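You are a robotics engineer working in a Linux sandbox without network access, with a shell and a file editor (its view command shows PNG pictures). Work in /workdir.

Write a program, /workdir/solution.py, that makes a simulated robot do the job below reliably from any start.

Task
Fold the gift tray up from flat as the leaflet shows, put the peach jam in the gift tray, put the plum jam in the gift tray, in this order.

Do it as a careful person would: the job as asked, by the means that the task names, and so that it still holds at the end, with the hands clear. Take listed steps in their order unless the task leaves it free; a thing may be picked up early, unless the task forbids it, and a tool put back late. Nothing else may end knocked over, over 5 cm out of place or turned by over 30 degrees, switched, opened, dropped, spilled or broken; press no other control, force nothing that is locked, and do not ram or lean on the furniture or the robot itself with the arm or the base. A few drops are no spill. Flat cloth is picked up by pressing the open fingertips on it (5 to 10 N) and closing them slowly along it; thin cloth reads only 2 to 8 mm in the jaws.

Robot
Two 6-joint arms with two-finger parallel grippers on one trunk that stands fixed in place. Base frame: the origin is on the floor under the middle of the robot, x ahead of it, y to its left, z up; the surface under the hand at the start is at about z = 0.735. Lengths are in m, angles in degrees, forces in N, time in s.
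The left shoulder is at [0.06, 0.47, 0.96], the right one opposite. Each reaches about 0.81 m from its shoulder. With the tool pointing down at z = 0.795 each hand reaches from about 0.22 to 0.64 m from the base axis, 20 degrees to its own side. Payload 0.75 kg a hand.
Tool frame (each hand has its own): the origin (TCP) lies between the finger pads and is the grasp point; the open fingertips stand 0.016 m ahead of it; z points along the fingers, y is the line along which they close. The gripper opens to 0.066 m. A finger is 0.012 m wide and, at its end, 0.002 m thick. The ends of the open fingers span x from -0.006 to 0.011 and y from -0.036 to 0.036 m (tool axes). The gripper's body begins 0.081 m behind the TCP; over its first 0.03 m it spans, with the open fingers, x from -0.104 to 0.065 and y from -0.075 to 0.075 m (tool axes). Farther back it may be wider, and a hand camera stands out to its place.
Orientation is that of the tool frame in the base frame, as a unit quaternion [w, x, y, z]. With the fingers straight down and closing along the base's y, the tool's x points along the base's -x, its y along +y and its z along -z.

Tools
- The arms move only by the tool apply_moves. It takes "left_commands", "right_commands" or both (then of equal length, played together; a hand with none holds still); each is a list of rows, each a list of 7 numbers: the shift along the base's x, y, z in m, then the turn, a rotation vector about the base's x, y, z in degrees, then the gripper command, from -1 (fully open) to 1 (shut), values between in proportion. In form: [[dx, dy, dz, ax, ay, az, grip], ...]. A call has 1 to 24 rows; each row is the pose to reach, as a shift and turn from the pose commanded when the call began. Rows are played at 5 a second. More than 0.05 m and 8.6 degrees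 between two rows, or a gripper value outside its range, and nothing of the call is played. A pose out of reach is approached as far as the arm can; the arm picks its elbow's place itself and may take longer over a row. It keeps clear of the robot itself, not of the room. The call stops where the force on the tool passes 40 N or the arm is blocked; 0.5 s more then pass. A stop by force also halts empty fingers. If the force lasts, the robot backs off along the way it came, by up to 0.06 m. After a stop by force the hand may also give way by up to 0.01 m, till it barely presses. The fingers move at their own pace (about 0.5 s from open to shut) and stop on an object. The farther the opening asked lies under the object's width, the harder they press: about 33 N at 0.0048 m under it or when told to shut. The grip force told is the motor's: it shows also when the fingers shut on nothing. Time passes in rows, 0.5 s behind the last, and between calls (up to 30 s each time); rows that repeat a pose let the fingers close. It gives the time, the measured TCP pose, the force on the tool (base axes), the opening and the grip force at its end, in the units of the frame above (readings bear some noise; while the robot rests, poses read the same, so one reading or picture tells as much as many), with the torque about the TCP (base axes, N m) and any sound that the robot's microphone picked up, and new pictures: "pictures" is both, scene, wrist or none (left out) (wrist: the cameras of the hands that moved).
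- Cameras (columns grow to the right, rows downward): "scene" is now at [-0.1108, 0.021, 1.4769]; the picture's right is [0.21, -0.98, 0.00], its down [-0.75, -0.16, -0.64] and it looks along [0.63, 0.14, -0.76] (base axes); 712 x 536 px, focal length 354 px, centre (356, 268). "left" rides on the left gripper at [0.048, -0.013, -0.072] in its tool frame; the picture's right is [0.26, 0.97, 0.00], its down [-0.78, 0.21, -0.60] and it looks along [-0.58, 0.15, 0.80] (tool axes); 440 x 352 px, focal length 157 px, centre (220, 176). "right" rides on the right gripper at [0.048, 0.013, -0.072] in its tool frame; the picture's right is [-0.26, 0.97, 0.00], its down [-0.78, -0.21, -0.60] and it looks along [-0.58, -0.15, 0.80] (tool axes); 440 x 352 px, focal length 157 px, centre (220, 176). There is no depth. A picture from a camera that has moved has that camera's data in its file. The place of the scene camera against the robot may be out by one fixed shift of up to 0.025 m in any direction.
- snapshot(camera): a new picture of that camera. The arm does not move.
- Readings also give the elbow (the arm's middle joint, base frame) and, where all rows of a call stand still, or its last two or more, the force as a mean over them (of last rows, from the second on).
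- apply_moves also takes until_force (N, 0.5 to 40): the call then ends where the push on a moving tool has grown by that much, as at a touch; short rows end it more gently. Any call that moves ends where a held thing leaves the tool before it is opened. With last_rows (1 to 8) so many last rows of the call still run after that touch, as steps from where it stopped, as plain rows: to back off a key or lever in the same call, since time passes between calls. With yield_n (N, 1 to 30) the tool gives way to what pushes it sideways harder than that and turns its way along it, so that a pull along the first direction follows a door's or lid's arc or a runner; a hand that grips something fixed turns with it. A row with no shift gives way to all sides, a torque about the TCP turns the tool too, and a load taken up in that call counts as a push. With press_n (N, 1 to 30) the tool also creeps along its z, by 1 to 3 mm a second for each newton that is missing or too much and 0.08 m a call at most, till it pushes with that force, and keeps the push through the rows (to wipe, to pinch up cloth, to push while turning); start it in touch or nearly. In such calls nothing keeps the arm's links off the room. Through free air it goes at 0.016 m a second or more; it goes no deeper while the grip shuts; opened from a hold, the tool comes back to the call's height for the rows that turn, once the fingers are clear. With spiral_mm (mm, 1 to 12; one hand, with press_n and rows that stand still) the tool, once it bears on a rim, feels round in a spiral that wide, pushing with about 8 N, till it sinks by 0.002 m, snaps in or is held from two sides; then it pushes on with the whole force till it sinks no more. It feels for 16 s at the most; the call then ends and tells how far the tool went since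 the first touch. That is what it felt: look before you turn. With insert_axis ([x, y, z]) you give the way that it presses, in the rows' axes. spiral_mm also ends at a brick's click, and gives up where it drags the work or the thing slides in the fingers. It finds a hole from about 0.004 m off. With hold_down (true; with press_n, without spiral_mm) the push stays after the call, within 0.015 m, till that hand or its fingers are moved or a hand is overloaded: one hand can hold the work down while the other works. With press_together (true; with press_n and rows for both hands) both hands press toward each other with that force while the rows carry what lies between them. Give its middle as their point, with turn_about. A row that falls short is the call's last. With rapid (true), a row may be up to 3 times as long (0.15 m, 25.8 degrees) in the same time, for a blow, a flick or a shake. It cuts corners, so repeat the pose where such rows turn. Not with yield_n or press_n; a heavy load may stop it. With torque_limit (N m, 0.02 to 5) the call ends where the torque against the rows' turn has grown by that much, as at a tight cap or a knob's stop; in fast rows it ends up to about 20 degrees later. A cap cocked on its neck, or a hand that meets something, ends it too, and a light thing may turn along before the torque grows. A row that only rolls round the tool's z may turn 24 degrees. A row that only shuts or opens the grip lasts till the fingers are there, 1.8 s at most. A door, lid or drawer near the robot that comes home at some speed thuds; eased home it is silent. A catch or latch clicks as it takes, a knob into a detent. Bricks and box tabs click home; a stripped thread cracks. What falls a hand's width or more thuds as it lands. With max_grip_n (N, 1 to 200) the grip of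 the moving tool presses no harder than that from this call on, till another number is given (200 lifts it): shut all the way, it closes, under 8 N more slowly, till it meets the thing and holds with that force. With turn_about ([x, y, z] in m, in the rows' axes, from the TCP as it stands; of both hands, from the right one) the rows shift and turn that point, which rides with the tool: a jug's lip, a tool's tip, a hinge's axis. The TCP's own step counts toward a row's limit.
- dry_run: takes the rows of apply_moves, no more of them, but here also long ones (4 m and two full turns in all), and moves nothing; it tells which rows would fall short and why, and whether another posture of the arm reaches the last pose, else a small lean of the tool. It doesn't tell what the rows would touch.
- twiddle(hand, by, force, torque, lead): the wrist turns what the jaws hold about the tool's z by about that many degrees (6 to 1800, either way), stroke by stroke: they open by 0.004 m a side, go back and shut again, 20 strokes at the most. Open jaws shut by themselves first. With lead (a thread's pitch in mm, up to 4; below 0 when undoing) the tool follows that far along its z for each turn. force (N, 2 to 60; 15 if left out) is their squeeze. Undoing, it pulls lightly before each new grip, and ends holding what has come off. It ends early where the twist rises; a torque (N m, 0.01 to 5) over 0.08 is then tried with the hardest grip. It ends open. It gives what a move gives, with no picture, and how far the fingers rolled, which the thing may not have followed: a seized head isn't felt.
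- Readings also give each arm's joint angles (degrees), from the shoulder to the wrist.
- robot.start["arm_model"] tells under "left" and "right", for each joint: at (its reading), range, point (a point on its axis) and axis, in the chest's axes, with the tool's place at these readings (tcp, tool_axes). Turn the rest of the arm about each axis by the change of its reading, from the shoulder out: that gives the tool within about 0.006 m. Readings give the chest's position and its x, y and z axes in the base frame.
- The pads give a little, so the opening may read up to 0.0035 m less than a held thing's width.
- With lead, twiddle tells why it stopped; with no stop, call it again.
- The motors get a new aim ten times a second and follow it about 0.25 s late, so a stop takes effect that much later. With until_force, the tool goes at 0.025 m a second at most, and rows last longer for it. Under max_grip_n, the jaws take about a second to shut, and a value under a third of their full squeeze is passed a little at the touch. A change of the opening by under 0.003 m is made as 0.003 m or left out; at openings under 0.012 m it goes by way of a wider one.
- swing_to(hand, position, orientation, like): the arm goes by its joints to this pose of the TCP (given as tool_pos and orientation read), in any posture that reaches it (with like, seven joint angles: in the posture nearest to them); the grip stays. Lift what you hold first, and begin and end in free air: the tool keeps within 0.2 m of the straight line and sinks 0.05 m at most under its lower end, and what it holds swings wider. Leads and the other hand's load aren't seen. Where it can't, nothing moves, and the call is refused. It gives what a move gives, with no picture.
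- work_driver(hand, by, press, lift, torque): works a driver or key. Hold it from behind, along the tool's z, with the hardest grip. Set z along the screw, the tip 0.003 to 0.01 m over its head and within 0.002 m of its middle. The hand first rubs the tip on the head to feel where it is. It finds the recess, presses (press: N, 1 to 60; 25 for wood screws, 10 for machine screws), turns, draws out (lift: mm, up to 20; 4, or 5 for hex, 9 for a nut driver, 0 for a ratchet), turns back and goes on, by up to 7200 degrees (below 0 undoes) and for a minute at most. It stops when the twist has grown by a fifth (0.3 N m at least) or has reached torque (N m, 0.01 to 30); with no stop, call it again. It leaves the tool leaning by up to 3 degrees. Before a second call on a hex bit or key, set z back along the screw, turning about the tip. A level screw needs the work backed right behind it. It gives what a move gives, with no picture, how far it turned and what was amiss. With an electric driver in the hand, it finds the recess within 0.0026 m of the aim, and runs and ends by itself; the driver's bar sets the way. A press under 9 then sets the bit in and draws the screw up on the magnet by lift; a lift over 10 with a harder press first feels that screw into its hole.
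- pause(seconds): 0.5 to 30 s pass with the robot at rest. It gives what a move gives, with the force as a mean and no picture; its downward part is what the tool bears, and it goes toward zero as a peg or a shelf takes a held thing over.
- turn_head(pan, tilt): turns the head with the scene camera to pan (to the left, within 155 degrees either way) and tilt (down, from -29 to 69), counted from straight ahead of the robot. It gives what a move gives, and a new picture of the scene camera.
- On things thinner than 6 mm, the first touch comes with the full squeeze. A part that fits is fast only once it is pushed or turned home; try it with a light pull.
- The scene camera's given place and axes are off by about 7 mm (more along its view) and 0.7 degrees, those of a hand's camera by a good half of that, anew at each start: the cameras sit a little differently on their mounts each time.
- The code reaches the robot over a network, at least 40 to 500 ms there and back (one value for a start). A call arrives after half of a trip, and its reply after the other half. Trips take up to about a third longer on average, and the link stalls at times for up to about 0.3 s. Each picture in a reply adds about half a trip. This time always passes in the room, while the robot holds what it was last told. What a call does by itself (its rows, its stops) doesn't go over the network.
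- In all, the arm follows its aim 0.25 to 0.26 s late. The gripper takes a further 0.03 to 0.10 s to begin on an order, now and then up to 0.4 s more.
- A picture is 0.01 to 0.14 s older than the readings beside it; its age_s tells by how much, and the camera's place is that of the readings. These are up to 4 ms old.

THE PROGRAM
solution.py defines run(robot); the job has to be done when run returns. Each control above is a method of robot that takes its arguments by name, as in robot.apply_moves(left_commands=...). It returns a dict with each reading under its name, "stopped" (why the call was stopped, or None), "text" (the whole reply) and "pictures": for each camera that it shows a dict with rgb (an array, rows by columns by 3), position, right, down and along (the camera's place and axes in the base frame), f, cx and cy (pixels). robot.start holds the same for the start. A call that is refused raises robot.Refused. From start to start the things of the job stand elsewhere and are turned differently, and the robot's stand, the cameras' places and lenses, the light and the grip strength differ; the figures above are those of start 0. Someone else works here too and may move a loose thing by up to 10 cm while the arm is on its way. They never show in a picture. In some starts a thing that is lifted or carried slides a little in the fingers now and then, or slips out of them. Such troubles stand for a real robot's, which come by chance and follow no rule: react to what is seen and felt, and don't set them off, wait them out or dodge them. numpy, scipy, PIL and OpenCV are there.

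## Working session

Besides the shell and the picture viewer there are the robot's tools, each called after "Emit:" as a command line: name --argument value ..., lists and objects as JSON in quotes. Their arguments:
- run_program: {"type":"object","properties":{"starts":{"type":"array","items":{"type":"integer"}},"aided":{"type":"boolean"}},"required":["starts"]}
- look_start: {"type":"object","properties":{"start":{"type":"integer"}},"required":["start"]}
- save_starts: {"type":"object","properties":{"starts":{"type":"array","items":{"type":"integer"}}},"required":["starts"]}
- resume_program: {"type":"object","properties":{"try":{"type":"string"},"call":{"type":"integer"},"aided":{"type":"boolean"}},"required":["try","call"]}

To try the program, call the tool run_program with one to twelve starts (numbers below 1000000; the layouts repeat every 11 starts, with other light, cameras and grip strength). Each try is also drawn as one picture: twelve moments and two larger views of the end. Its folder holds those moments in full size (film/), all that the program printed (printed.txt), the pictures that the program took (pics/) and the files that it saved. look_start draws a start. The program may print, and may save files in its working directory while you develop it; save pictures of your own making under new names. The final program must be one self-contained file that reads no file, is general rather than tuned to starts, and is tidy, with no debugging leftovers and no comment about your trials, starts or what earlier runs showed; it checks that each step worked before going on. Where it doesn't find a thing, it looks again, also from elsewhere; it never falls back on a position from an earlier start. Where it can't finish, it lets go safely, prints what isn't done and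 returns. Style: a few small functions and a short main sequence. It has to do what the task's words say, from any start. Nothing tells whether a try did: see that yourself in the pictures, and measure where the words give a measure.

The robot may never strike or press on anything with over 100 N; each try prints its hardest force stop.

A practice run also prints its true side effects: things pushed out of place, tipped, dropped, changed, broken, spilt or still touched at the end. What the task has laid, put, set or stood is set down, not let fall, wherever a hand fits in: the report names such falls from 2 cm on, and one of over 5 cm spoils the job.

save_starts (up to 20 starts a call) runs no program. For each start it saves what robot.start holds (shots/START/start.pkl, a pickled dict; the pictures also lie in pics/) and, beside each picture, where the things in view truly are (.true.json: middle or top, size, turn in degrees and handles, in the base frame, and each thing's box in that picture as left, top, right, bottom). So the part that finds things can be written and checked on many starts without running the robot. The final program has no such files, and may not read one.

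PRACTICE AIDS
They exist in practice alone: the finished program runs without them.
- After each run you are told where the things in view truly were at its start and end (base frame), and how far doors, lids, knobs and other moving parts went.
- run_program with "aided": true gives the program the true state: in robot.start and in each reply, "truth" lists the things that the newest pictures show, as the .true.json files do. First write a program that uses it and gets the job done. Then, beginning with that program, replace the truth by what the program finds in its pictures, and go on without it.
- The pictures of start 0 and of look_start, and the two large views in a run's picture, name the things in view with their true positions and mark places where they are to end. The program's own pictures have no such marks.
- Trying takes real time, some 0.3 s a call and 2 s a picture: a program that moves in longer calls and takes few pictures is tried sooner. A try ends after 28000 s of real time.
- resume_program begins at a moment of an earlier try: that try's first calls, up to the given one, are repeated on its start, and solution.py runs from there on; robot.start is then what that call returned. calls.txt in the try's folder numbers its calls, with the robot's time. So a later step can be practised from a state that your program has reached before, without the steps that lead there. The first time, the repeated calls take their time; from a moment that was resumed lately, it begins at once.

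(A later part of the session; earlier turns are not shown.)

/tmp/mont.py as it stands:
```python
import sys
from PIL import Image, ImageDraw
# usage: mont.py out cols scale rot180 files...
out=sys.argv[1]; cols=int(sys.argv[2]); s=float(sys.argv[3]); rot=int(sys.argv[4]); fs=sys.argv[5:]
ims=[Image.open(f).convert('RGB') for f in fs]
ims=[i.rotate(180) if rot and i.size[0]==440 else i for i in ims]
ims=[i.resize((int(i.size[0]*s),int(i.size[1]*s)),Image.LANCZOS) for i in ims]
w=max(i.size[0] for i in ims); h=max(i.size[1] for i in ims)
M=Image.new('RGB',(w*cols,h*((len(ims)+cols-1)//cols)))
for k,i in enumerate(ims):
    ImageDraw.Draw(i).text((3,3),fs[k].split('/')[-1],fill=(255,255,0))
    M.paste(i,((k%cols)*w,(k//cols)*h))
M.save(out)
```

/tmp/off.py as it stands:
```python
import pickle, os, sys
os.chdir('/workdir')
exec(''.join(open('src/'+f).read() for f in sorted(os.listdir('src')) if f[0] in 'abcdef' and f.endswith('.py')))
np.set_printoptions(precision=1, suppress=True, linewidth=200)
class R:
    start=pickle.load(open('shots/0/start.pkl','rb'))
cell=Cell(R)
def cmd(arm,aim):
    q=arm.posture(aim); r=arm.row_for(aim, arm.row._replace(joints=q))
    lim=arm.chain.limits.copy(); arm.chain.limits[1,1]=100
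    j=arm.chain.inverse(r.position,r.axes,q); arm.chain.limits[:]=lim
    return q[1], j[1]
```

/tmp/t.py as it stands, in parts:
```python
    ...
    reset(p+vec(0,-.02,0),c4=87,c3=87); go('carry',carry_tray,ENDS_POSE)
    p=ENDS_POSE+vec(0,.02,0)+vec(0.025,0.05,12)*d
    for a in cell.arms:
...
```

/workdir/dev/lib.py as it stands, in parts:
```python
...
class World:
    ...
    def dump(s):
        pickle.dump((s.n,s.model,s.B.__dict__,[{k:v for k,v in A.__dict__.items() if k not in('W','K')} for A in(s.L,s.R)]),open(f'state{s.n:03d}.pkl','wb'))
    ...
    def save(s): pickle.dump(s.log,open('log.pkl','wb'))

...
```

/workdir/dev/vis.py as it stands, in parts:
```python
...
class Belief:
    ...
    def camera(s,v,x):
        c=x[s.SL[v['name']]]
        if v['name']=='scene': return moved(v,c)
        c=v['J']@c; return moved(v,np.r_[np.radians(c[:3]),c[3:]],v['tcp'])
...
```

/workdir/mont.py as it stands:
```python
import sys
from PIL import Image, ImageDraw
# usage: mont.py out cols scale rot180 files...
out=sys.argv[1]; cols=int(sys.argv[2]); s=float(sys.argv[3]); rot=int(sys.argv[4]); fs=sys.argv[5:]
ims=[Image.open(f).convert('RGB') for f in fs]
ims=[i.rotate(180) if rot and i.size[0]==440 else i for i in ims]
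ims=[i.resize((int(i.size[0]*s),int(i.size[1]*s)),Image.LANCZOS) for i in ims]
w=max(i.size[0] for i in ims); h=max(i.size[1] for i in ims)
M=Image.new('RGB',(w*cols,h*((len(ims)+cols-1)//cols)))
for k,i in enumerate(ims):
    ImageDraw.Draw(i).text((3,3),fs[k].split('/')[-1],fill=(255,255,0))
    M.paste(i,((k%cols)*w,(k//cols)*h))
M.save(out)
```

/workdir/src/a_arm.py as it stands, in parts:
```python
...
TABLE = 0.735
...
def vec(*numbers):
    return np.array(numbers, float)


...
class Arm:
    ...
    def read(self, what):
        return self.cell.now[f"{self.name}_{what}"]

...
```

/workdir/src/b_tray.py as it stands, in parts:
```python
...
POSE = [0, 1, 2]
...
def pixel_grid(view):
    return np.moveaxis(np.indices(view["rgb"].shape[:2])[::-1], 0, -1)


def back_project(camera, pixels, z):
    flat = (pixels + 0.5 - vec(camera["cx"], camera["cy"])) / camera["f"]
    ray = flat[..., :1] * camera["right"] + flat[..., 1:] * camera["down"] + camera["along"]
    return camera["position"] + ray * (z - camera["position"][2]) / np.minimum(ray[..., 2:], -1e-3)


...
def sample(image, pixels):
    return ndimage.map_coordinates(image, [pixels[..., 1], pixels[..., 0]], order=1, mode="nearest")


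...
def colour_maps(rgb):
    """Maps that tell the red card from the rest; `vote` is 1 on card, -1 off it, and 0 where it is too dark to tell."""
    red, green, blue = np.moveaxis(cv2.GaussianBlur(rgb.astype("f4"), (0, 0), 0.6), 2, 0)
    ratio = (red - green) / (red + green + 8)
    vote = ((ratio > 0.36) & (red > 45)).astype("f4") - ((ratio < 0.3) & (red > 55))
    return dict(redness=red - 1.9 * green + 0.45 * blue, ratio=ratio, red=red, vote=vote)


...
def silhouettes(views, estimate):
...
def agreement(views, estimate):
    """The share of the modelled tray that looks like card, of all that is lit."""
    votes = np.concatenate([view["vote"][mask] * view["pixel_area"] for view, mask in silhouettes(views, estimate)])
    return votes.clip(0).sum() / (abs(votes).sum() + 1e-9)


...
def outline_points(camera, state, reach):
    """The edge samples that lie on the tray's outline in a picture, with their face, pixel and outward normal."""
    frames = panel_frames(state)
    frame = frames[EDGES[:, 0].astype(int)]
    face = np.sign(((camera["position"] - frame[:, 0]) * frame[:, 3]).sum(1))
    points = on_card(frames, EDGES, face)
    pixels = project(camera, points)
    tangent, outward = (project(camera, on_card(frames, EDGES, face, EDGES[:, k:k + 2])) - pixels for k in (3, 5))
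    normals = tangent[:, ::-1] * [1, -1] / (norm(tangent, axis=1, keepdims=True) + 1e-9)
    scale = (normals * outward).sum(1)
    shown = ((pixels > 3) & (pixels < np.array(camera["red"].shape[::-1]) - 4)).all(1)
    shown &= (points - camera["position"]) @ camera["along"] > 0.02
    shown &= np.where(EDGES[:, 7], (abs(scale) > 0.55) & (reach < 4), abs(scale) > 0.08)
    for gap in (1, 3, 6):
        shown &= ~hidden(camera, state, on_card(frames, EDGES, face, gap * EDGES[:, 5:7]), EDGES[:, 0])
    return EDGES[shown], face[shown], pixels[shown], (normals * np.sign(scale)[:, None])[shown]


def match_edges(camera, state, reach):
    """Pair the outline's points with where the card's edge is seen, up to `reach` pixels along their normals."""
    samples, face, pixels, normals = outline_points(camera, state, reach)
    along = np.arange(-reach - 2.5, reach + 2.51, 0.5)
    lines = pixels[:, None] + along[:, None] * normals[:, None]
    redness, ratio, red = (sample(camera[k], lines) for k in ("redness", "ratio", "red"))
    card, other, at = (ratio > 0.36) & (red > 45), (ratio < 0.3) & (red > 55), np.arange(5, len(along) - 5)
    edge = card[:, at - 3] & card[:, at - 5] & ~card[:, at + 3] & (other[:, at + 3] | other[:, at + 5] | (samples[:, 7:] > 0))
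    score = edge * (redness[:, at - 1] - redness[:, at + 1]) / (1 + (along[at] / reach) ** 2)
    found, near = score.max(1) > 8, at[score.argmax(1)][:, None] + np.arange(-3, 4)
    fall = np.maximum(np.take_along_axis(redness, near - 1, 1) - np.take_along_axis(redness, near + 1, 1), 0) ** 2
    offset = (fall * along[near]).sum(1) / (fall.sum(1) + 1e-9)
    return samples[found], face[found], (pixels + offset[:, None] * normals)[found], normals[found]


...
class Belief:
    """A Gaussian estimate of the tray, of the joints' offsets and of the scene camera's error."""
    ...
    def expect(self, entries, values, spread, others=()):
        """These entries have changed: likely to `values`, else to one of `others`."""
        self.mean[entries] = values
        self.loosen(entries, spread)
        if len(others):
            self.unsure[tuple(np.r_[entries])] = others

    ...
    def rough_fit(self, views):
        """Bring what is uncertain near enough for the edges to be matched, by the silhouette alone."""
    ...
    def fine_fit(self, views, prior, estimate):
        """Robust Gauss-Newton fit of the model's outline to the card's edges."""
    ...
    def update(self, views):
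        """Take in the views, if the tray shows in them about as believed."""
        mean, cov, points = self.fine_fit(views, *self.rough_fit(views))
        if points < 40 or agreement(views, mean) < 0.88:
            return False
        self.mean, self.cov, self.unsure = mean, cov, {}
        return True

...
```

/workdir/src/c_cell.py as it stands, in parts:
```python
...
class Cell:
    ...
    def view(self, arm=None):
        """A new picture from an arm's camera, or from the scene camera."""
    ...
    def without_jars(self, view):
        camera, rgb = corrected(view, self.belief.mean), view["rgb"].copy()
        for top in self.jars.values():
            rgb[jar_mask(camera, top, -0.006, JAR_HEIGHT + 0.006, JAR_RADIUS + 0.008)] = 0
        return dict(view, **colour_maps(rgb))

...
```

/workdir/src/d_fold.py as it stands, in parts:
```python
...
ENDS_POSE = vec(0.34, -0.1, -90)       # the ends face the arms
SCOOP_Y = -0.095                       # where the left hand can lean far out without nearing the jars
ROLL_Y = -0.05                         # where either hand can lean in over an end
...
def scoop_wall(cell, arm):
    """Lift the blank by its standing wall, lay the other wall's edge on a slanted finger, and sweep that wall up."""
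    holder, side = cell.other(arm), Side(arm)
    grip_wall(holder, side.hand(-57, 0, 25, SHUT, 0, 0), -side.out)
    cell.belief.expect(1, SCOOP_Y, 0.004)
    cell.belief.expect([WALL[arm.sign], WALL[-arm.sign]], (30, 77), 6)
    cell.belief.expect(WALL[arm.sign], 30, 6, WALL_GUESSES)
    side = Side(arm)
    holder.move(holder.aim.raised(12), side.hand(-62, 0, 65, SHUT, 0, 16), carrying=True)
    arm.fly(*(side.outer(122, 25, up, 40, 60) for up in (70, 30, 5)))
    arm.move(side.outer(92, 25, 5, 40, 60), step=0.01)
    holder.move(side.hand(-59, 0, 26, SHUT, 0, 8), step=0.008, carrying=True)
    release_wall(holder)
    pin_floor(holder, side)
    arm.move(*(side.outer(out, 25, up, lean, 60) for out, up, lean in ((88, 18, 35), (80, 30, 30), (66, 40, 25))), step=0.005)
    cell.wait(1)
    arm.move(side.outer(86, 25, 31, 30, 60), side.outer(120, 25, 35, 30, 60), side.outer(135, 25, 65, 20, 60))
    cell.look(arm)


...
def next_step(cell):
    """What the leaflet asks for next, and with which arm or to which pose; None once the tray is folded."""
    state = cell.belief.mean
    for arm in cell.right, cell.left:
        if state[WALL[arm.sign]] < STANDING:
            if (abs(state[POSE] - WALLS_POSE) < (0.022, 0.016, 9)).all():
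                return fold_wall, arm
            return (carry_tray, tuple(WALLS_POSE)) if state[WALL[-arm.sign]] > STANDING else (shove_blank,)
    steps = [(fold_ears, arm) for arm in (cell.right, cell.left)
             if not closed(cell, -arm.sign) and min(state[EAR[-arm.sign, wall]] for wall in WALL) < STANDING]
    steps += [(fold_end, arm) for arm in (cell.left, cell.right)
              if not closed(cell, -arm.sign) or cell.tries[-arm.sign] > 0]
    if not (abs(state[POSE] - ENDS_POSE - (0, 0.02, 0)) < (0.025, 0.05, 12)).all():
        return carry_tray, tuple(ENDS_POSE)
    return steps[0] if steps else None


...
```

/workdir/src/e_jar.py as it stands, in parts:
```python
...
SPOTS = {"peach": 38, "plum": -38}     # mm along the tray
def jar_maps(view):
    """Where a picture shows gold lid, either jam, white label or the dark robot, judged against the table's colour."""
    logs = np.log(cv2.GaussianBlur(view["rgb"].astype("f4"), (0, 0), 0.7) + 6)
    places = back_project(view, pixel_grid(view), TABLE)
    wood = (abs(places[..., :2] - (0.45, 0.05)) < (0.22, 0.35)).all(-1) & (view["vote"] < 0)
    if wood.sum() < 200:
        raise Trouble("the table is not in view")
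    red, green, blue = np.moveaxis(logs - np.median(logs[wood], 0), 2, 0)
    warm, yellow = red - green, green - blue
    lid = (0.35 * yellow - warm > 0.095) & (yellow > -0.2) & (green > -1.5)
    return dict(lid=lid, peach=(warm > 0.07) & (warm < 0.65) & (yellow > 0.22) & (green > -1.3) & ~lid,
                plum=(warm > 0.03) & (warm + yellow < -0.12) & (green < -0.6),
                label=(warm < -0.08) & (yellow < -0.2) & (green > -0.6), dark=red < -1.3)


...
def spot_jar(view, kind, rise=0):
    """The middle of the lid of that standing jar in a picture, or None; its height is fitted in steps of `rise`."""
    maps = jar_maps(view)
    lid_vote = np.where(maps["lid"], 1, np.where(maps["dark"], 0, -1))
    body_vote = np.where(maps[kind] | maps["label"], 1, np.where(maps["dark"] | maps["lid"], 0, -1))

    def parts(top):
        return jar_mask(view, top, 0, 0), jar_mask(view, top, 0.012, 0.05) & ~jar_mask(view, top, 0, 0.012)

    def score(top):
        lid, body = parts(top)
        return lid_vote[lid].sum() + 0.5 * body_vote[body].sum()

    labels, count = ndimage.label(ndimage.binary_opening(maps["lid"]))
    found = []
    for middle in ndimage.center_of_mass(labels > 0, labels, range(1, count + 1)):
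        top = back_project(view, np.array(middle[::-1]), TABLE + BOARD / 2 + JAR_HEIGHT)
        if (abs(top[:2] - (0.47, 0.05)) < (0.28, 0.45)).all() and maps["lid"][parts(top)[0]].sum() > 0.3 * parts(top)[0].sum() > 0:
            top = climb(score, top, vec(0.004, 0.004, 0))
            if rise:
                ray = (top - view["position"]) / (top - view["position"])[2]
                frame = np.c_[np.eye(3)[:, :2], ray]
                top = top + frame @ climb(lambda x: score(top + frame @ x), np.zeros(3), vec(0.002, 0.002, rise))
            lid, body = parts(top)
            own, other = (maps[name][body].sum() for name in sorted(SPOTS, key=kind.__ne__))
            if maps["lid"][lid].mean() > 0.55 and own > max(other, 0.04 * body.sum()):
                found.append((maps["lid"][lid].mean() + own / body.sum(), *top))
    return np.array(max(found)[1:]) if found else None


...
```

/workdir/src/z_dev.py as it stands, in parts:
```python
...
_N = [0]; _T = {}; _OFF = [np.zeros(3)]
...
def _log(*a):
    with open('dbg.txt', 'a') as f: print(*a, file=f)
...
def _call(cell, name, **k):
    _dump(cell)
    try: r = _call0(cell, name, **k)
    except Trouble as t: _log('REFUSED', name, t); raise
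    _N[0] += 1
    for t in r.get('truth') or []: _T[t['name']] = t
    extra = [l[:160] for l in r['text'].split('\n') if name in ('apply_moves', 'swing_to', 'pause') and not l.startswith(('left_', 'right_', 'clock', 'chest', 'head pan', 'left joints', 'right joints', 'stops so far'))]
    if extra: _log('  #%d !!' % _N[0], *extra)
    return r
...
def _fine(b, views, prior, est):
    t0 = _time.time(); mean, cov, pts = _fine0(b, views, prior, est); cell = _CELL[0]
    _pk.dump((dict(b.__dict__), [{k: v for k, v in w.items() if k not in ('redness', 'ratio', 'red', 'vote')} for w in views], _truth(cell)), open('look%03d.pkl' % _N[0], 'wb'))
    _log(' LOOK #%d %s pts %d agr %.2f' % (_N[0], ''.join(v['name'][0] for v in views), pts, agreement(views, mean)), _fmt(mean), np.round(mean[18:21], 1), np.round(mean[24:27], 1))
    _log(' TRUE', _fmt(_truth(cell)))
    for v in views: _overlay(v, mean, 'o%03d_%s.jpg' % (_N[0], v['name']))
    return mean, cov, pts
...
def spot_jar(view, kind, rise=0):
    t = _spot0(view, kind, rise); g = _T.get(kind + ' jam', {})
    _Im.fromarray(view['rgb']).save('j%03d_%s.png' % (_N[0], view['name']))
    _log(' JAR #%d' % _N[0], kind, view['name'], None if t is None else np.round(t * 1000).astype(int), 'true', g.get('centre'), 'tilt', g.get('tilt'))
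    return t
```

```bash
cd /workdir; cat > /tmp/lk.py <<'E'
exec(open('/tmp/off.py').read())
import glob
def load(p):
    b,views,truth=pickle.load(open(p,'rb')); B=Belief(); B.__dict__.update(b)
    views=[dict(v,**colour_maps(v['rgb'])) for v in views]
    return B,views,truth
E
cat > /tmp/t2.py <<'E'
exec(open('/tmp/lk.py').read())
from PIL import Image
ims=[]
for p in ['runs/078_start2/look059.pkl','runs/078_start2/look134.pkl','runs/078_start2/look301.pkl','runs/078_start3/look144.pkl']:
    B,views,t=load(p)
    mean,cov,pts=B.fine_fit(views,*B.rough_fit(views))
    for v,m in silhouettes(views,mean):
        im=v['rgb'].copy(); bad=m&(v['vote']<0)
        print(p,v['name'],m.sum(),bad.sum(),(m&(v['vote']>0)).sum(), np.median(v['rgb'][bad],0) if bad.any() else None)
        im[bad]=(0,255,0)
        if v['name']=='scene':
            ys,xs=np.nonzero(m); cy,cx=int(ys.mean()),int(xs.mean()); im=im[max(0,cy-88):cy+88,max(0,cx-110):cx+110]; im=cv2.resize(im,(440,352),interpolation=cv2.INTER_NEAREST)
        n='/tmp/v/%s_%s.png'%(p[5:].replace('/','_')[:-4],v['name']); Image.fromarray(im).save(n); ims.append(n)
os.system('python3 mont.py /tmp/v/a.png 4 1 0 '+' '.join(ims))
E
mkdir -p /tmp/v; python3 /tmp/t2.py
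```

```text
runs/078_start2/look059.pkl scene 5159 441 3932 [124.  79.  60.]
runs/078_start2/look059.pkl left 45720 6030 34421 [74.5 71.  67. ]
runs/078_start2/look059.pkl right 15840 353 13327 [168. 101.  74.]
runs/078_start2/look134.pkl scene 5237 298 3922 [162.  95.  66.]
runs/078_start2/look134.pkl left 18991 3526 9886 [74. 74. 75.]
runs/078_start2/look134.pkl right 42212 1029 35275 [136.  88.  61.]
runs/078_start2/look301.pkl scene 2859 929 1453 [181. 129.  93.]
runs/078_start3/look144.pkl scene 5341 192 4553 [144.   94.5  76. ]
runs/078_start3/look144.pkl right 19754 4147 8186 [ 72.  84. 100.]
runs/078_start3/look144.pkl left 40055 1002 32831 [108.  69.  54.]
```

View /tmp/v/a.png

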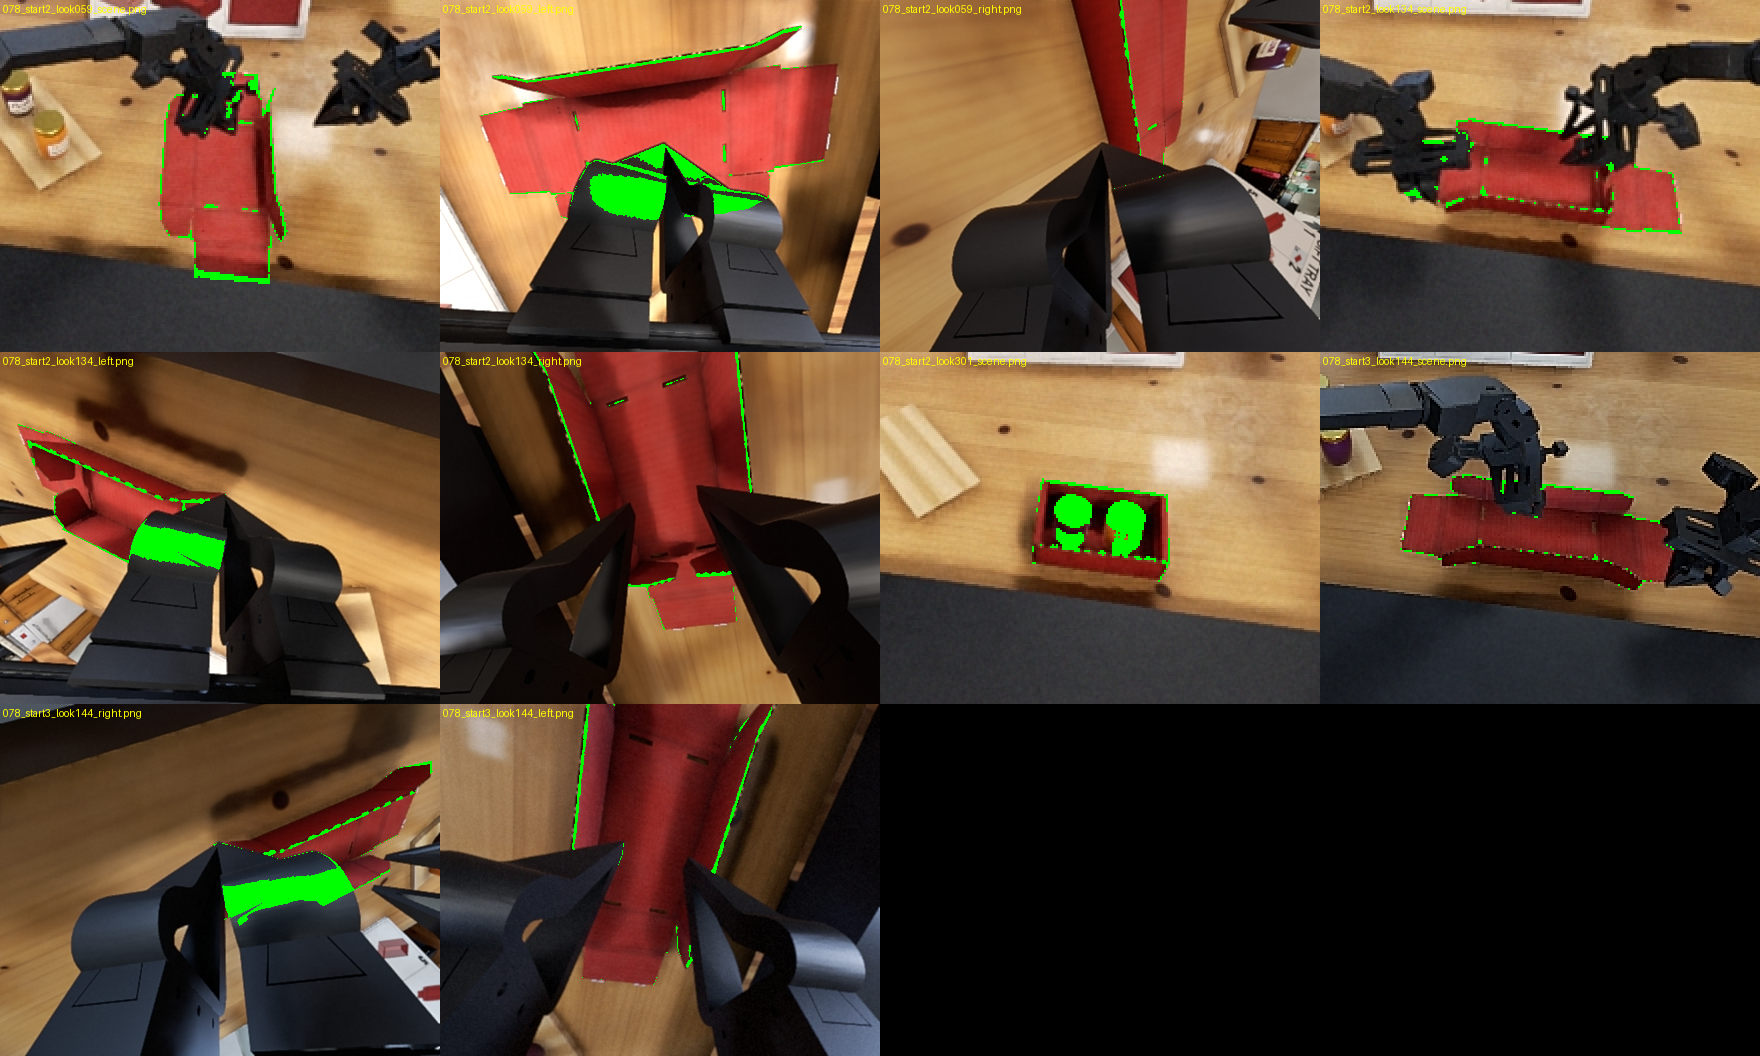

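```bash
cd /workdir; cat > /tmp/t3.py <<'E'
exec(open('/tmp/lk.py').read())
np.set_printoptions(precision=2)
for s in range(20):
    st=pickle.load(open(f'shots/{s}/start.pkl','rb'))
    out=[]
    for n,v in st['pictures'].items():
        rgb=v['rgb'].astype(float); pl=back_project(v,pixel_grid(v),TABLE); m=colour_maps(v['rgb'])
        wood=(abs(pl[...,:2]-(0.45,0.05))<(0.2,0.35)).all(-1)&(m['vote']<0)
        if n!='scene': wood[200:]=0
        r=rgb[wood]; q=np.percentile((r[:,0]-r[:,2])/(r[:,0]+r[:,2]),[10,50]) if len(r) else None
        f=None
        if n!='scene':
            fm=np.zeros(wood.shape,bool); fm[255:330,20:110]=1; fm[255:330,330:420]=1
            g=rgb[fm&(rgb[...,0]>45)&(rgb[...,0]<110)]
            f=np.percentile((g[:,0]-g[:,2])/(g[:,0]+g[:,2]),[25,50]) if len(g) else None
        out.append(f'{n[0]} {q} {f}')
    print(s,*out)
E
python3 /tmp/t3.py; python3 mont.py /tmp/v/a.png 5 0.8 0 shots/{0,1,2,3,4,5,6,7,8,9,10,11,12,13,14,15,16,17,18,19}/pics/000_left.png
```

```text
0 s [0.26 0.36] None r [0.31 0.38] [0.52 0.66] l [0.32 0.41] [0.12 0.38]
1 s [0.3  0.36] None r [0.31 0.35] [0.32 0.39] l [0.29 0.34] [-0.23 -0.19]
2 s [0.24 0.35] None r [0.28 0.41] [0.12 0.24] l [0.26 0.37] [0.   0.03]
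3 s [0.24 0.33] None r [0.28 0.37] [-0.09  0.09] l [0.27 0.35] [-0.23 -0.07]
4 s [0.22 0.3 ] None r [0.29 0.36] [0.04 0.49] l [0.32 0.38] [-0.02  0.3 ]
5 s [0.24 0.35] None r [0.26 0.37] [0.08 0.13] l [0.23 0.35] [0.   0.35]
6 s [0.21 0.3 ] None r [0.32 0.37] [0.31 0.56] l [0.32 0.39] [-0.06  0.03]
7 s [0.23 0.33] None r [0.33 0.4 ] [0.26 0.5 ] l [0.3  0.39] [-0.16 -0.15]
8 s [0.28 0.37] None r [0.36 0.41] [-0.08 -0.07] l [0.33 0.42] [-0.05 -0.04]
9 s [0.24 0.33] None r [0.34 0.39] [0.41 0.66] l [0.25 0.35] [0.25 0.34]
10 s [0.2  0.27] None r [0.24 0.32] [-0.07  0.14] l [0.26 0.34] [-0.15 -0.14]
11 s [0.2 0.3] None r [0.02 0.03] [0.05 0.05] l [0.31 0.36] [0.05 0.07]
12 s [0.29 0.35] None r [0.36 0.4 ] [0.05 0.43] l [0.31 0.36] [-0.04 -0.02]
13 s [0.24 0.35] None r [0.27 0.37] [0.29 0.45] l [0.3  0.36] [-0.14 -0.13]
14 s [0.25 0.33] None r [0.33 0.38] [0.01 0.14] l [0.33 0.37] [0.31 0.36]
15 s [0.25 0.34] None r [0.25 0.38] [-0.06 -0.05] l [0.29 0.4 ] [-0.04 -0.02]
16 s [0.18 0.3 ] None r [0.2  0.33] [-0.06 -0.05] l [0.13 0.27] [-0.07 -0.05]
17 s [0.22 0.29] None r [0.31 0.35] [-0.12 -0.09] l [0.31 0.39] [-0.07  0.06]
18 s [0.16 0.28] None r [0.24 0.34] [-0.02  0.03] l [0.26 0.34] [-0.15 -0.14]
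19 s [0.27 0.34] None r [0.29 0.36] [-0.12  0.16] l [0.27 0.35] [-0.19 -0.16]
```

View /tmp/v/a.png

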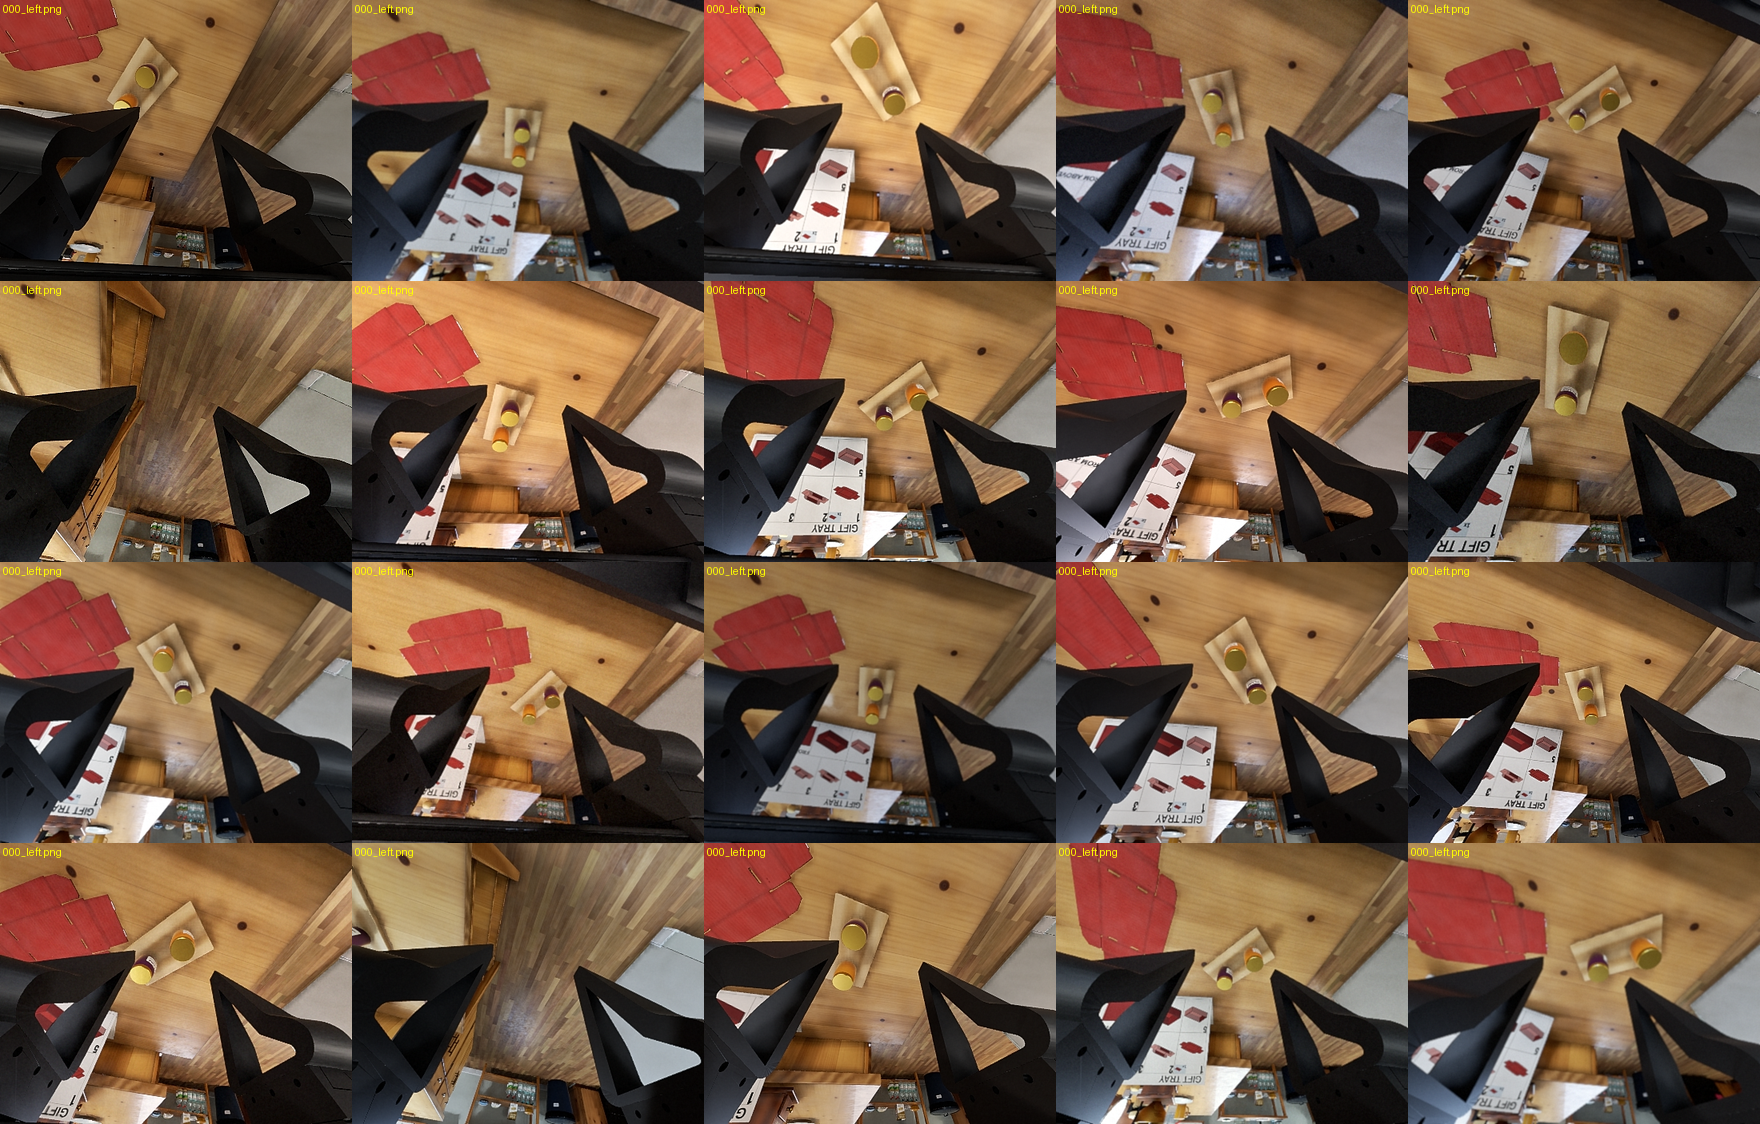

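```bash
cd /workdir; python3 - <<'E'
import re
p='src/b_tray.py'; s=open(p).read()
s=s.replace('''    """Maps that tell the red card from the rest; `vote` is 1 on card, -1 off it, and 0 where it is too dark to tell."""
    red, green, blue = np.moveaxis(cv2.GaussianBlur(rgb.astype("f4"), (0, 0), 0.6), 2, 0)
    ratio = (red - green) / (red + green + 8)
    vote = ((ratio > 0.36) & (red > 45)).astype("f4") - ((ratio < 0.3) & (red > 55))
    return dict(redness=red - 1.9 * green + 0.45 * blue, ratio=ratio, red=red, vote=vote)
''','''    """Maps that tell the red card from the table; `vote` is 1 on card, -1 off it, and 0 on what is dark or grey."""
    red, green, blue = np.moveaxis(cv2.GaussianBlur(rgb.astype("f4"), (0, 0), 0.6), 2, 0)
    ratio, lit = (red - green) / (red + green + 8), red * ((red > 1.3 * blue) | (red > 170))
    vote = ((ratio > 0.36) & (lit > 45)).astype("f4") - ((ratio < 0.3) & (lit > 55))
    return dict(redness=red - 1.9 * green + 0.45 * blue, ratio=ratio, lit=lit, vote=vote)
''')
s=s.replace('camera["red"].shape','camera["lit"].shape')
s=s.replace('''    redness, ratio, red = (sample(camera[k], lines) for k in ("redness", "ratio", "red"))
    card, other, at = (ratio > 0.36) & (red > 45), (ratio < 0.3) & (red > 55), np.arange(5, len(along) - 5)''','''    redness, ratio, lit = (sample(camera[k], lines) for k in ("redness", "ratio", "lit"))
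    card, other, at = (ratio > 0.36) & (lit > 45), (ratio < 0.3) & (lit > 55), np.arange(5, len(along) - 5)''')
open(p,'w').write(s)
p='src/c_cell.py'; s=open(p).read()
s=s.replace("return dict(view, **colour_maps(rgb))","return dict(view, rgb=rgb, **colour_maps(rgb))")
open(p,'w').write(s)
p='src/z_dev.py'; s=open(p).read()
s=s.replace("'redness', 'ratio', 'red', 'vote'","'redness', 'ratio', 'lit', 'vote'")
open(p,'w').write(s)
E
cat > /tmp/t4.py <<'E'
exec(open('/tmp/lk.py').read())
new=colour_maps
def old(rgb):
    red, green, blue = np.moveaxis(cv2.GaussianBlur(rgb.astype("f4"), (0, 0), 0.6), 2, 0)
    ratio = (red - green) / (red + green + 8)
    vote = ((ratio > 0.36) & (red > 45)).astype("f4") - ((ratio < 0.3) & (red > 55))
    return dict(redness=red - 1.9 * green + 0.45 * blue, ratio=ratio, lit=red, vote=vote)
fs=sorted(glob.glob('runs/078_start2/look*.pkl'))[:27]+sorted(glob.glob('runs/078_start3/look*.pkl'))[:22]+sorted(glob.glob('runs/078_start4/look*.pkl'))[:10]
for p in fs:
    row=[]
    for colour_maps in old,new:
        B,views,t=load(p)
        mean,cov,pts=B.fine_fit(views,*B.rough_fit(views))
        e=mean[:15]-t; k=3+abs(e[3:]).argmax()
        row.append('%3d %.2f xy%4.1f ang%d:%4.0f'%(pts,agreement(views,mean),1000*norm(e[:2]),k,e[k]))
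    print(p[8:-4],*row,sep=' | ')
E
python3 /tmp/t4.py
```

```text
_start2/look004 | 272 0.95 xy21.0 ang9:   0 | 272 0.95 xy21.0 ang9:   0
_start2/look009 | 589 0.98 xy 1.7 ang9:   0 | 588 0.98 xy 1.7 ang9:   0
_start2/look017 | 388 0.95 xy 1.7 ang10:   0 | 388 0.96 xy 1.7 ang10:   0
_start2/look023 | 542 0.94 xy 0.6 ang10:   0 | 542 0.97 xy 0.6 ang10:   0
_start2/look037 | 328 0.96 xy 0.6 ang4:  -1 | 327 0.97 xy 0.2 ang4:  -1
_start2/look051 | 320 0.95 xy 0.8 ang12:  -1 | 320 0.96 xy 0.4 ang12:  -1
_start2/look059 | 530 0.89 xy 1.5 ang6:  -1 | 529 0.94 xy 0.8 ang6:  -1
_start2/look063 | 329 0.96 xy 1.7 ang6:  -1 | 329 0.96 xy 1.6 ang6:  -1
_start2/look070 | 319 0.95 xy 1.6 ang8:  -1 | 319 0.96 xy 1.6 ang8:  -1
_start2/look075 | 429 0.95 xy 1.8 ang8:  -1 | 429 0.95 xy 1.7 ang8:  -1
_start2/look090 | 306 0.95 xy 2.7 ang3:  -2 | 294 0.96 xy 2.0 ang3:  -1
_start2/look099 | 474 0.94 xy 1.7 ang5:  -1 | 461 0.95 xy 1.3 ang5:  -1
_start2/look103 | 281 0.94 xy 2.1 ang5:  -1 | 278 0.95 xy 2.2 ang5:  -1
_start2/look110 | 296 0.91 xy 2.7 ang4:  -7 | 296 0.93 xy 2.7 ang4:  -7
_start2/look115 | 506 0.94 xy 2.6 ang4:  -6 | 505 0.94 xy 2.6 ang4:  -6
_start2/look129 | 517 0.96 xy 1.2 ang6:  -3 | 517 0.96 xy 1.2 ang6:  -3
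_start2/look134 | 484 0.88 xy 1.4 ang12:  -1 | 483 0.95 xy 1.4 ang12:  -1
_start2/look148 | 481 0.96 xy 0.9 ang8: -79 | 480 0.96 xy 0.9 ang8: -79
_start2/look153 | 447 0.89 xy 1.4 ang8: -79 | 447 0.94 xy 1.4 ang8: -79
_start2/look163 | 487 0.95 xy 1.4 ang7:  -2 | 487 0.96 xy 1.4 ang7:  -2
_start2/look168 | 495 0.96 xy 1.3 ang7:  -2 | 495 0.96 xy 1.3 ang7:  -2
_start2/look189 | 306 0.91 xy 0.9 ang8:  -5 | 306 0.91 xy 0.9 ang8:  -5
_start2/look210 | 381 0.94 xy 1.2 ang7:  -9 | 377 0.94 xy 1.2 ang7:  -9
_start2/look215 | 355 0.94 xy 0.7 ang7:  -9 | 354 0.96 xy 0.7 ang7:  -9
_start2/look230 | 267 0.91 xy 0.7 ang7:  -9 | 267 0.91 xy 0.7 ang7:  -9
_start2/look259 | 327 0.93 xy 1.5 ang7:  -9 | 324 0.95 xy 1.5 ang7:  -9
_start2/look263 | 157 0.94 xy 0.7 ang7:  -9 | 157 0.94 xy 0.7 ang7:  -9
_start3/look004 | 275 0.95 xy10.4 ang3:  -0 | 275 0.95 xy10.4 ang3:  -0
_start3/look009 | 510 0.97 xy 0.5 ang12:  -0 | 510 0.98 xy 0.5 ang12:  -0
_start3/look018 | 455 0.94 xy 2.2 ang9:   0 | 447 0.96 xy 2.2 ang9:   0
_start3/look023 | 523 0.98 xy 4.1 ang3:  -0 | 525 0.98 xy 4.1 ang3:  -0
_start3/look038 | 279 0.96 xy 2.7 ang4:  -1 | 279 0.96 xy 2.7 ang4:  -1
_start3/look043 | 530 0.98 xy 3.3 ang6:  -1 | 529 0.98 xy 3.4 ang6:  -1
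_start3/look056 | 345 0.96 xy 4.3 ang12:  -1 | 344 0.97 xy 4.3 ang12:  -1
_start3/look070 | 329 0.96 xy 3.6 ang3:  -1 | 329 0.96 xy 3.5 ang3:  -1
_start3/look078 | 491 0.94 xy 4.1 ang6:  -2 | 490 0.95 xy 4.1 ang6:  -2
_start3/look083 | 404 0.97 xy 2.9 ang6:  -1 | 404 0.97 xy 2.9 ang6:  -1
_start3/look088 | 247 0.95 xy 3.5 ang6:  -1 | 247 0.95 xy 3.5 ang6:  -1
_start3/look092 | 312 0.95 xy 3.1 ang6:  -1 | 312 0.96 xy 3.1 ang6:  -1
_start3/look099 | 299 0.95 xy 3.6 ang6:  -1 | 299 0.96 xy 3.6 ang6:  -1
_start3/look1007 | 336 0.94 xy 3.1 ang8: -10 | 336 0.94 xy 3.1 ang8: -10
_start3/look1012 | 355 0.95 xy 3.9 ang8: -10 | 354 0.95 xy 3.9 ang8: -10
_start3/look1018 | 208 0.95 xy 4.4 ang8: -10 | 208 0.95 xy 4.4 ang8: -10
_start3/look104 | 386 0.97 xy 3.8 ang3:  -1 | 385 0.97 xy 3.8 ang3:  -1
_start3/look1041 | 200 0.95 xy 3.2 ang8: -10 | 200 0.95 xy 3.2 ang8: -10
_start3/look1046 | 343 0.95 xy 3.5 ang8: -10 | 342 0.95 xy 3.4 ang8: -10
_start3/look1052 | 217 0.94 xy 4.5 ang8: -10 | 217 0.94 xy 4.5 ang8: -10
_start3/look1076 | 344 0.94 xy 3.9 ang8: -10 | 343 0.94 xy 3.9 ang8: -10
_start3/look1081 | 348 0.96 xy 4.4 ang8: -10 | 346 0.96 xy 4.4 ang8: -10
_start4/look004 | 274 0.95 xy21.7 ang9:   0 | 274 0.95 xy21.7 ang9:   0
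_start4/look009 | 594 0.98 xy 7.4 ang4:  -0 | 594 0.98 xy 7.4 ang4:  -0
_start4/look018 | 463 0.94 xy 5.6 ang11:  -0 | 462 0.96 xy 5.6 ang11:  -0
_start4/look023 | 562 0.98 xy 5.1 ang11:  -0 | 562 0.98 xy 5.1 ang11:  -0
_start4/look032 | 278 0.95 xy 6.0 ang11:  -0 | 278 0.95 xy 6.0 ang11:  -0
_start4/look037 | 558 0.98 xy 6.0 ang11:  -0 | 558 0.98 xy 6.0 ang11:  -0
_start4/look046 | 278 0.95 xy 5.6 ang11:  -0 | 278 0.95 xy 5.6 ang11:  -0
_start4/look051 | 562 0.98 xy 5.6 ang11:  -0 | 562 0.98 xy 5.6 ang11:  -0
_start4/look060 | 278 0.95 xy 5.3 ang11:  -0 | 278 0.95 xy 5.3 ang11:  -0
_start4/look065 | 564 0.98 xy 5.3 ang13:   0 | 565 0.98 xy 5.3 ang13:   0
```

```bash
cd /workdir; ls runs/*/j*_left.png | tail -20; python3 mont.py /tmp/v/a.png 3 1.3 0 runs/078_start2/j{265,271,288}_left.png; python3 -c "
from PIL import Image; import numpy as np
a=np.array(Image.open('runs/078_start2/j265_left.png')); 
import json; print(a.shape)
print(a[100:190:10,230])"; ls runs/078_start2/pics | tail -12
```

```text
runs/071_start1/j254_left.png
runs/078_start2/j265_left.png
runs/078_start2/j271_left.png
runs/078_start2/j288_left.png
(352, 440, 3)
[[237 135  29]
 [157  80   0]
 [255 255 161]
 [255 255 178]
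 [255 253 199]
 [255 255 212]
 [236 190 126]
 [238 194 134]
 [244 200 141]]
333_scene.json
333_scene.png
334_scene.json
334_scene.png
335_scene.json
335_scene.png
336_scene.json
336_scene.png
337_scene.json
337_scene.png
338_scene.json
338_scene.png
```

View /tmp/v/a.png

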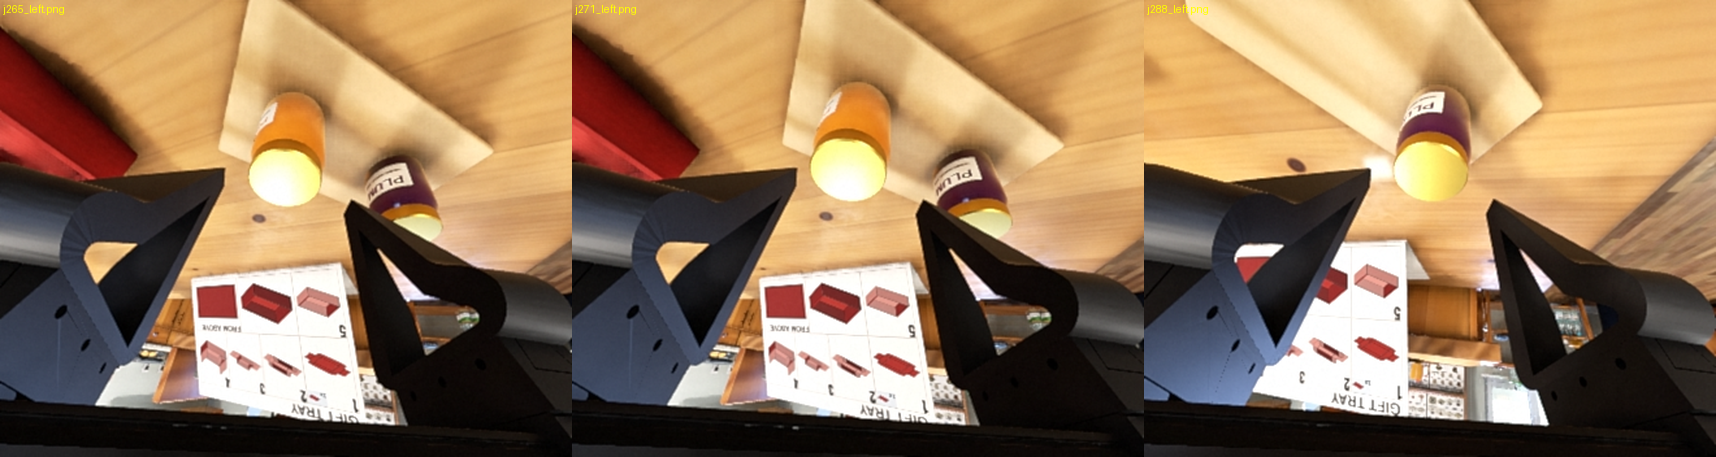

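```bash
cd /workdir; python3 - <<'E'
def sub(p,a,b):
    s=open(p).read(); assert s.count(a)==1,(p,a,s.count(a)); open(p,'w').write(s.replace(a,b))
sub('src/b_tray.py','agreement(views, mean) < 0.88','agreement(views, mean) < 0.85')
sub('src/d_fold.py','SCOOP_Y = -0.095                       # where the left hand can lean far out without nearing the jars','SCOOP_PLACE = vec(0.41, -0.093)        # where the left hand can lean far out without nearing the jars')
sub('src/d_fold.py','cell.belief.expect(1, SCOOP_Y, 0.004)','cell.belief.expect(POSE[:2], SCOOP_PLACE, 0.004)')
sub('src/d_fold.py','''    if not (abs(state[POSE] - ENDS_POSE - (0, 0.02, 0)) < (0.025, 0.05, 12)).all():''','''    if not (abs(state[POSE] - ENDS_POSE - (0, 0.025, 0)) < (0.025, 0.045, 8)).all():''')
sub('src/e_jar.py','''    lid = (0.35 * yellow - warm > 0.095) & (yellow > -0.2) & (green > -1.5)
''','''    glare = view["rgb"][..., 1] > 248
    lid = (0.35 * yellow - warm > 0.095) & (yellow > -0.2) & (green > -1.5) | glare & (view["rgb"][..., 2] < 232)
''')
sub('src/e_jar.py','''& (green > -0.6), dark=red < -1.3)''','''& (green > -0.6), unclear=(red < -1.3) | glare)''')
sub('src/e_jar.py','''np.where(maps["lid"], 1, np.where(maps["dark"], 0, -1))''','''np.where(maps["lid"], 1, np.where(maps["unclear"], 0, -1))''')
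sub('src/e_jar.py','''np.where(maps["dark"] | maps["lid"], 0, -1))''','''np.where(maps["unclear"] | maps["lid"], 0, -1))''')
sub('src/e_jar.py','white label or the dark robot, judged','white label or nothing clear, judged')
sub('src/z_dev.py','''    _N[0] += 1
''','''    _N[0] += 1
    if _N[0] > 750: raise RuntimeError('call cap')
''')
sub('src/z_dev.py','''    _log(' JAR #''','''    _pk.dump(({k: v for k, v in view.items() if k not in ('redness', 'ratio', 'lit', 'vote')}, kind, rise, dict(_T)), open('jar%03d_%s.pkl' % (_N[0], kind), 'wb'))
    _log(' JAR #''')
E
sed -i 's/p=ENDS_POSE+vec(0,.02,0)+vec(0.025,0.05,12)\*d/p=ENDS_POSE+vec(0,.025,0)+vec(0.025,0.045,8)*d/' /tmp/t.py; python3 /tmp/t.py
cat > /tmp/t5.py <<'E'
exec(open('/tmp/lk.py').read())
import json
for s in range(20):
    st=pickle.load(open(f'shots/{s}/start.pkl','rb')); out=[]
    for n in 'scene','left':
        v=dict(st['pictures'][n],**colour_maps(st['pictures'][n]['rgb']))
        tr=json.load(open(glob.glob(f'shots/{s}/pics/*_{n}.true.json')[0]))
        tr={t['name']:t for t in (tr if isinstance(tr,list) else tr['things'])}
        for k in SPOTS:
            try: t=spot_jar(v,k)
            except Trouble as e: t=None
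            g=tr.get(k+' jam')
            out.append('%s %s %s'%(n[0],k,None if t is None else np.round(1000*(t[:2]-g['centre'][:2])).astype(int) if g else '?'))
    print(s,*out,sep=' | ')
E
python3 /tmp/t5.py
```

```text
endright [ 365. -120.  -98.] a pose is out of reach
('left', 'pin_floor') [99.   2.7 40.3 99.  67.6 35.7]
('left', 'scoop_wall') [99.   5.4 31.8 99.  59.2 99. ]
('left', 'overfold_wall') [99.   4.1 41.1 99.  67.8 99. ]
('left', 'fold_ears') [99.   1.6 27.8 99.  49.1 16. ]
('left', 'fold_ear') [99.   4.4 30.8 99.  52.9 99. ]
('left', 'grip_wall') [99.   3.  21.4 99.  50.4  9.8]
('left', 'release_wall') [99.   7.6 30.9 99.  55.4 16.1]
('left', 'shove_blank') [99.   3.1 43.  99.  49.1 99. ]
0 | s peach [3 3] | s plum [ 0 -2] | l peach [-96  64] | l plum None
1 | s peach [19 20] | s plum [19 19] | l peach [ 4 19] | l plum [ 0 13]
2 | s peach [ 6 -4] | s plum [ 6 -4] | l peach [6 1] | l plum [-2  0]
3 | s peach [-5 10] | s plum [-2  6] | l peach [ 11 -12] | l plum [ 6 -7]
4 | s peach [ -3 -17] | s plum [ -2 -13] | l peach [19 20] | l plum [15 16]
5 | s peach [12 21] | s plum [ 9 26] | l peach None | l plum None
6 | s peach [ -5 -20] | s plum [ -1 -20] | l peach [  5 -10] | l plum [  4 -10]
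7 | s peach [ 17 -22] | s plum [ 18 -20] | l peach [-21   3] | l plum [-20   9]
8 | s peach [41  8] | s plum [42  3] | l peach [-1 14] | l plum [-2 10]
9 | s peach [13 10] | s plum [14 13] | l peach [-1 -6] | l plum [ 3 -8]
10 | s peach [-21 -29] | s plum [-22 -31] | l peach [9 3] | l plum [12 -2]
11 | s peach None | s plum None | l peach [ 4 15] | l plum None
12 | s peach [ 3 29] | s plum [ 6 31] | l peach [-3 14] | l plum [-2 10]
13 | s peach [ 1 22] | s plum [ 3 24] | l peach [2 1] | l plum [0 4]
14 | s peach [2 9] | s plum [4 7] | l peach [ 16 -12] | l plum [12 -9]
15 | s peach [ 8 15] | s plum [13 20] | l peach [11 11] | l plum [5 8]
16 | s peach [-5 30] | s plum [-13  27] | l peach None | l plum None
17 | s peach [-1  7] | s plum [ 2 12] | l peach [ 3 -9] | l plum [  0 -10]
18 | s peach [-16  -8] | s plum [-14  -5] | l peach [-7  3] | l plum [-8  9]
19 | s peach [  6 -29] | s plum [  9 -28] | l peach [ 0 21] | l plum [ 3 16]
```

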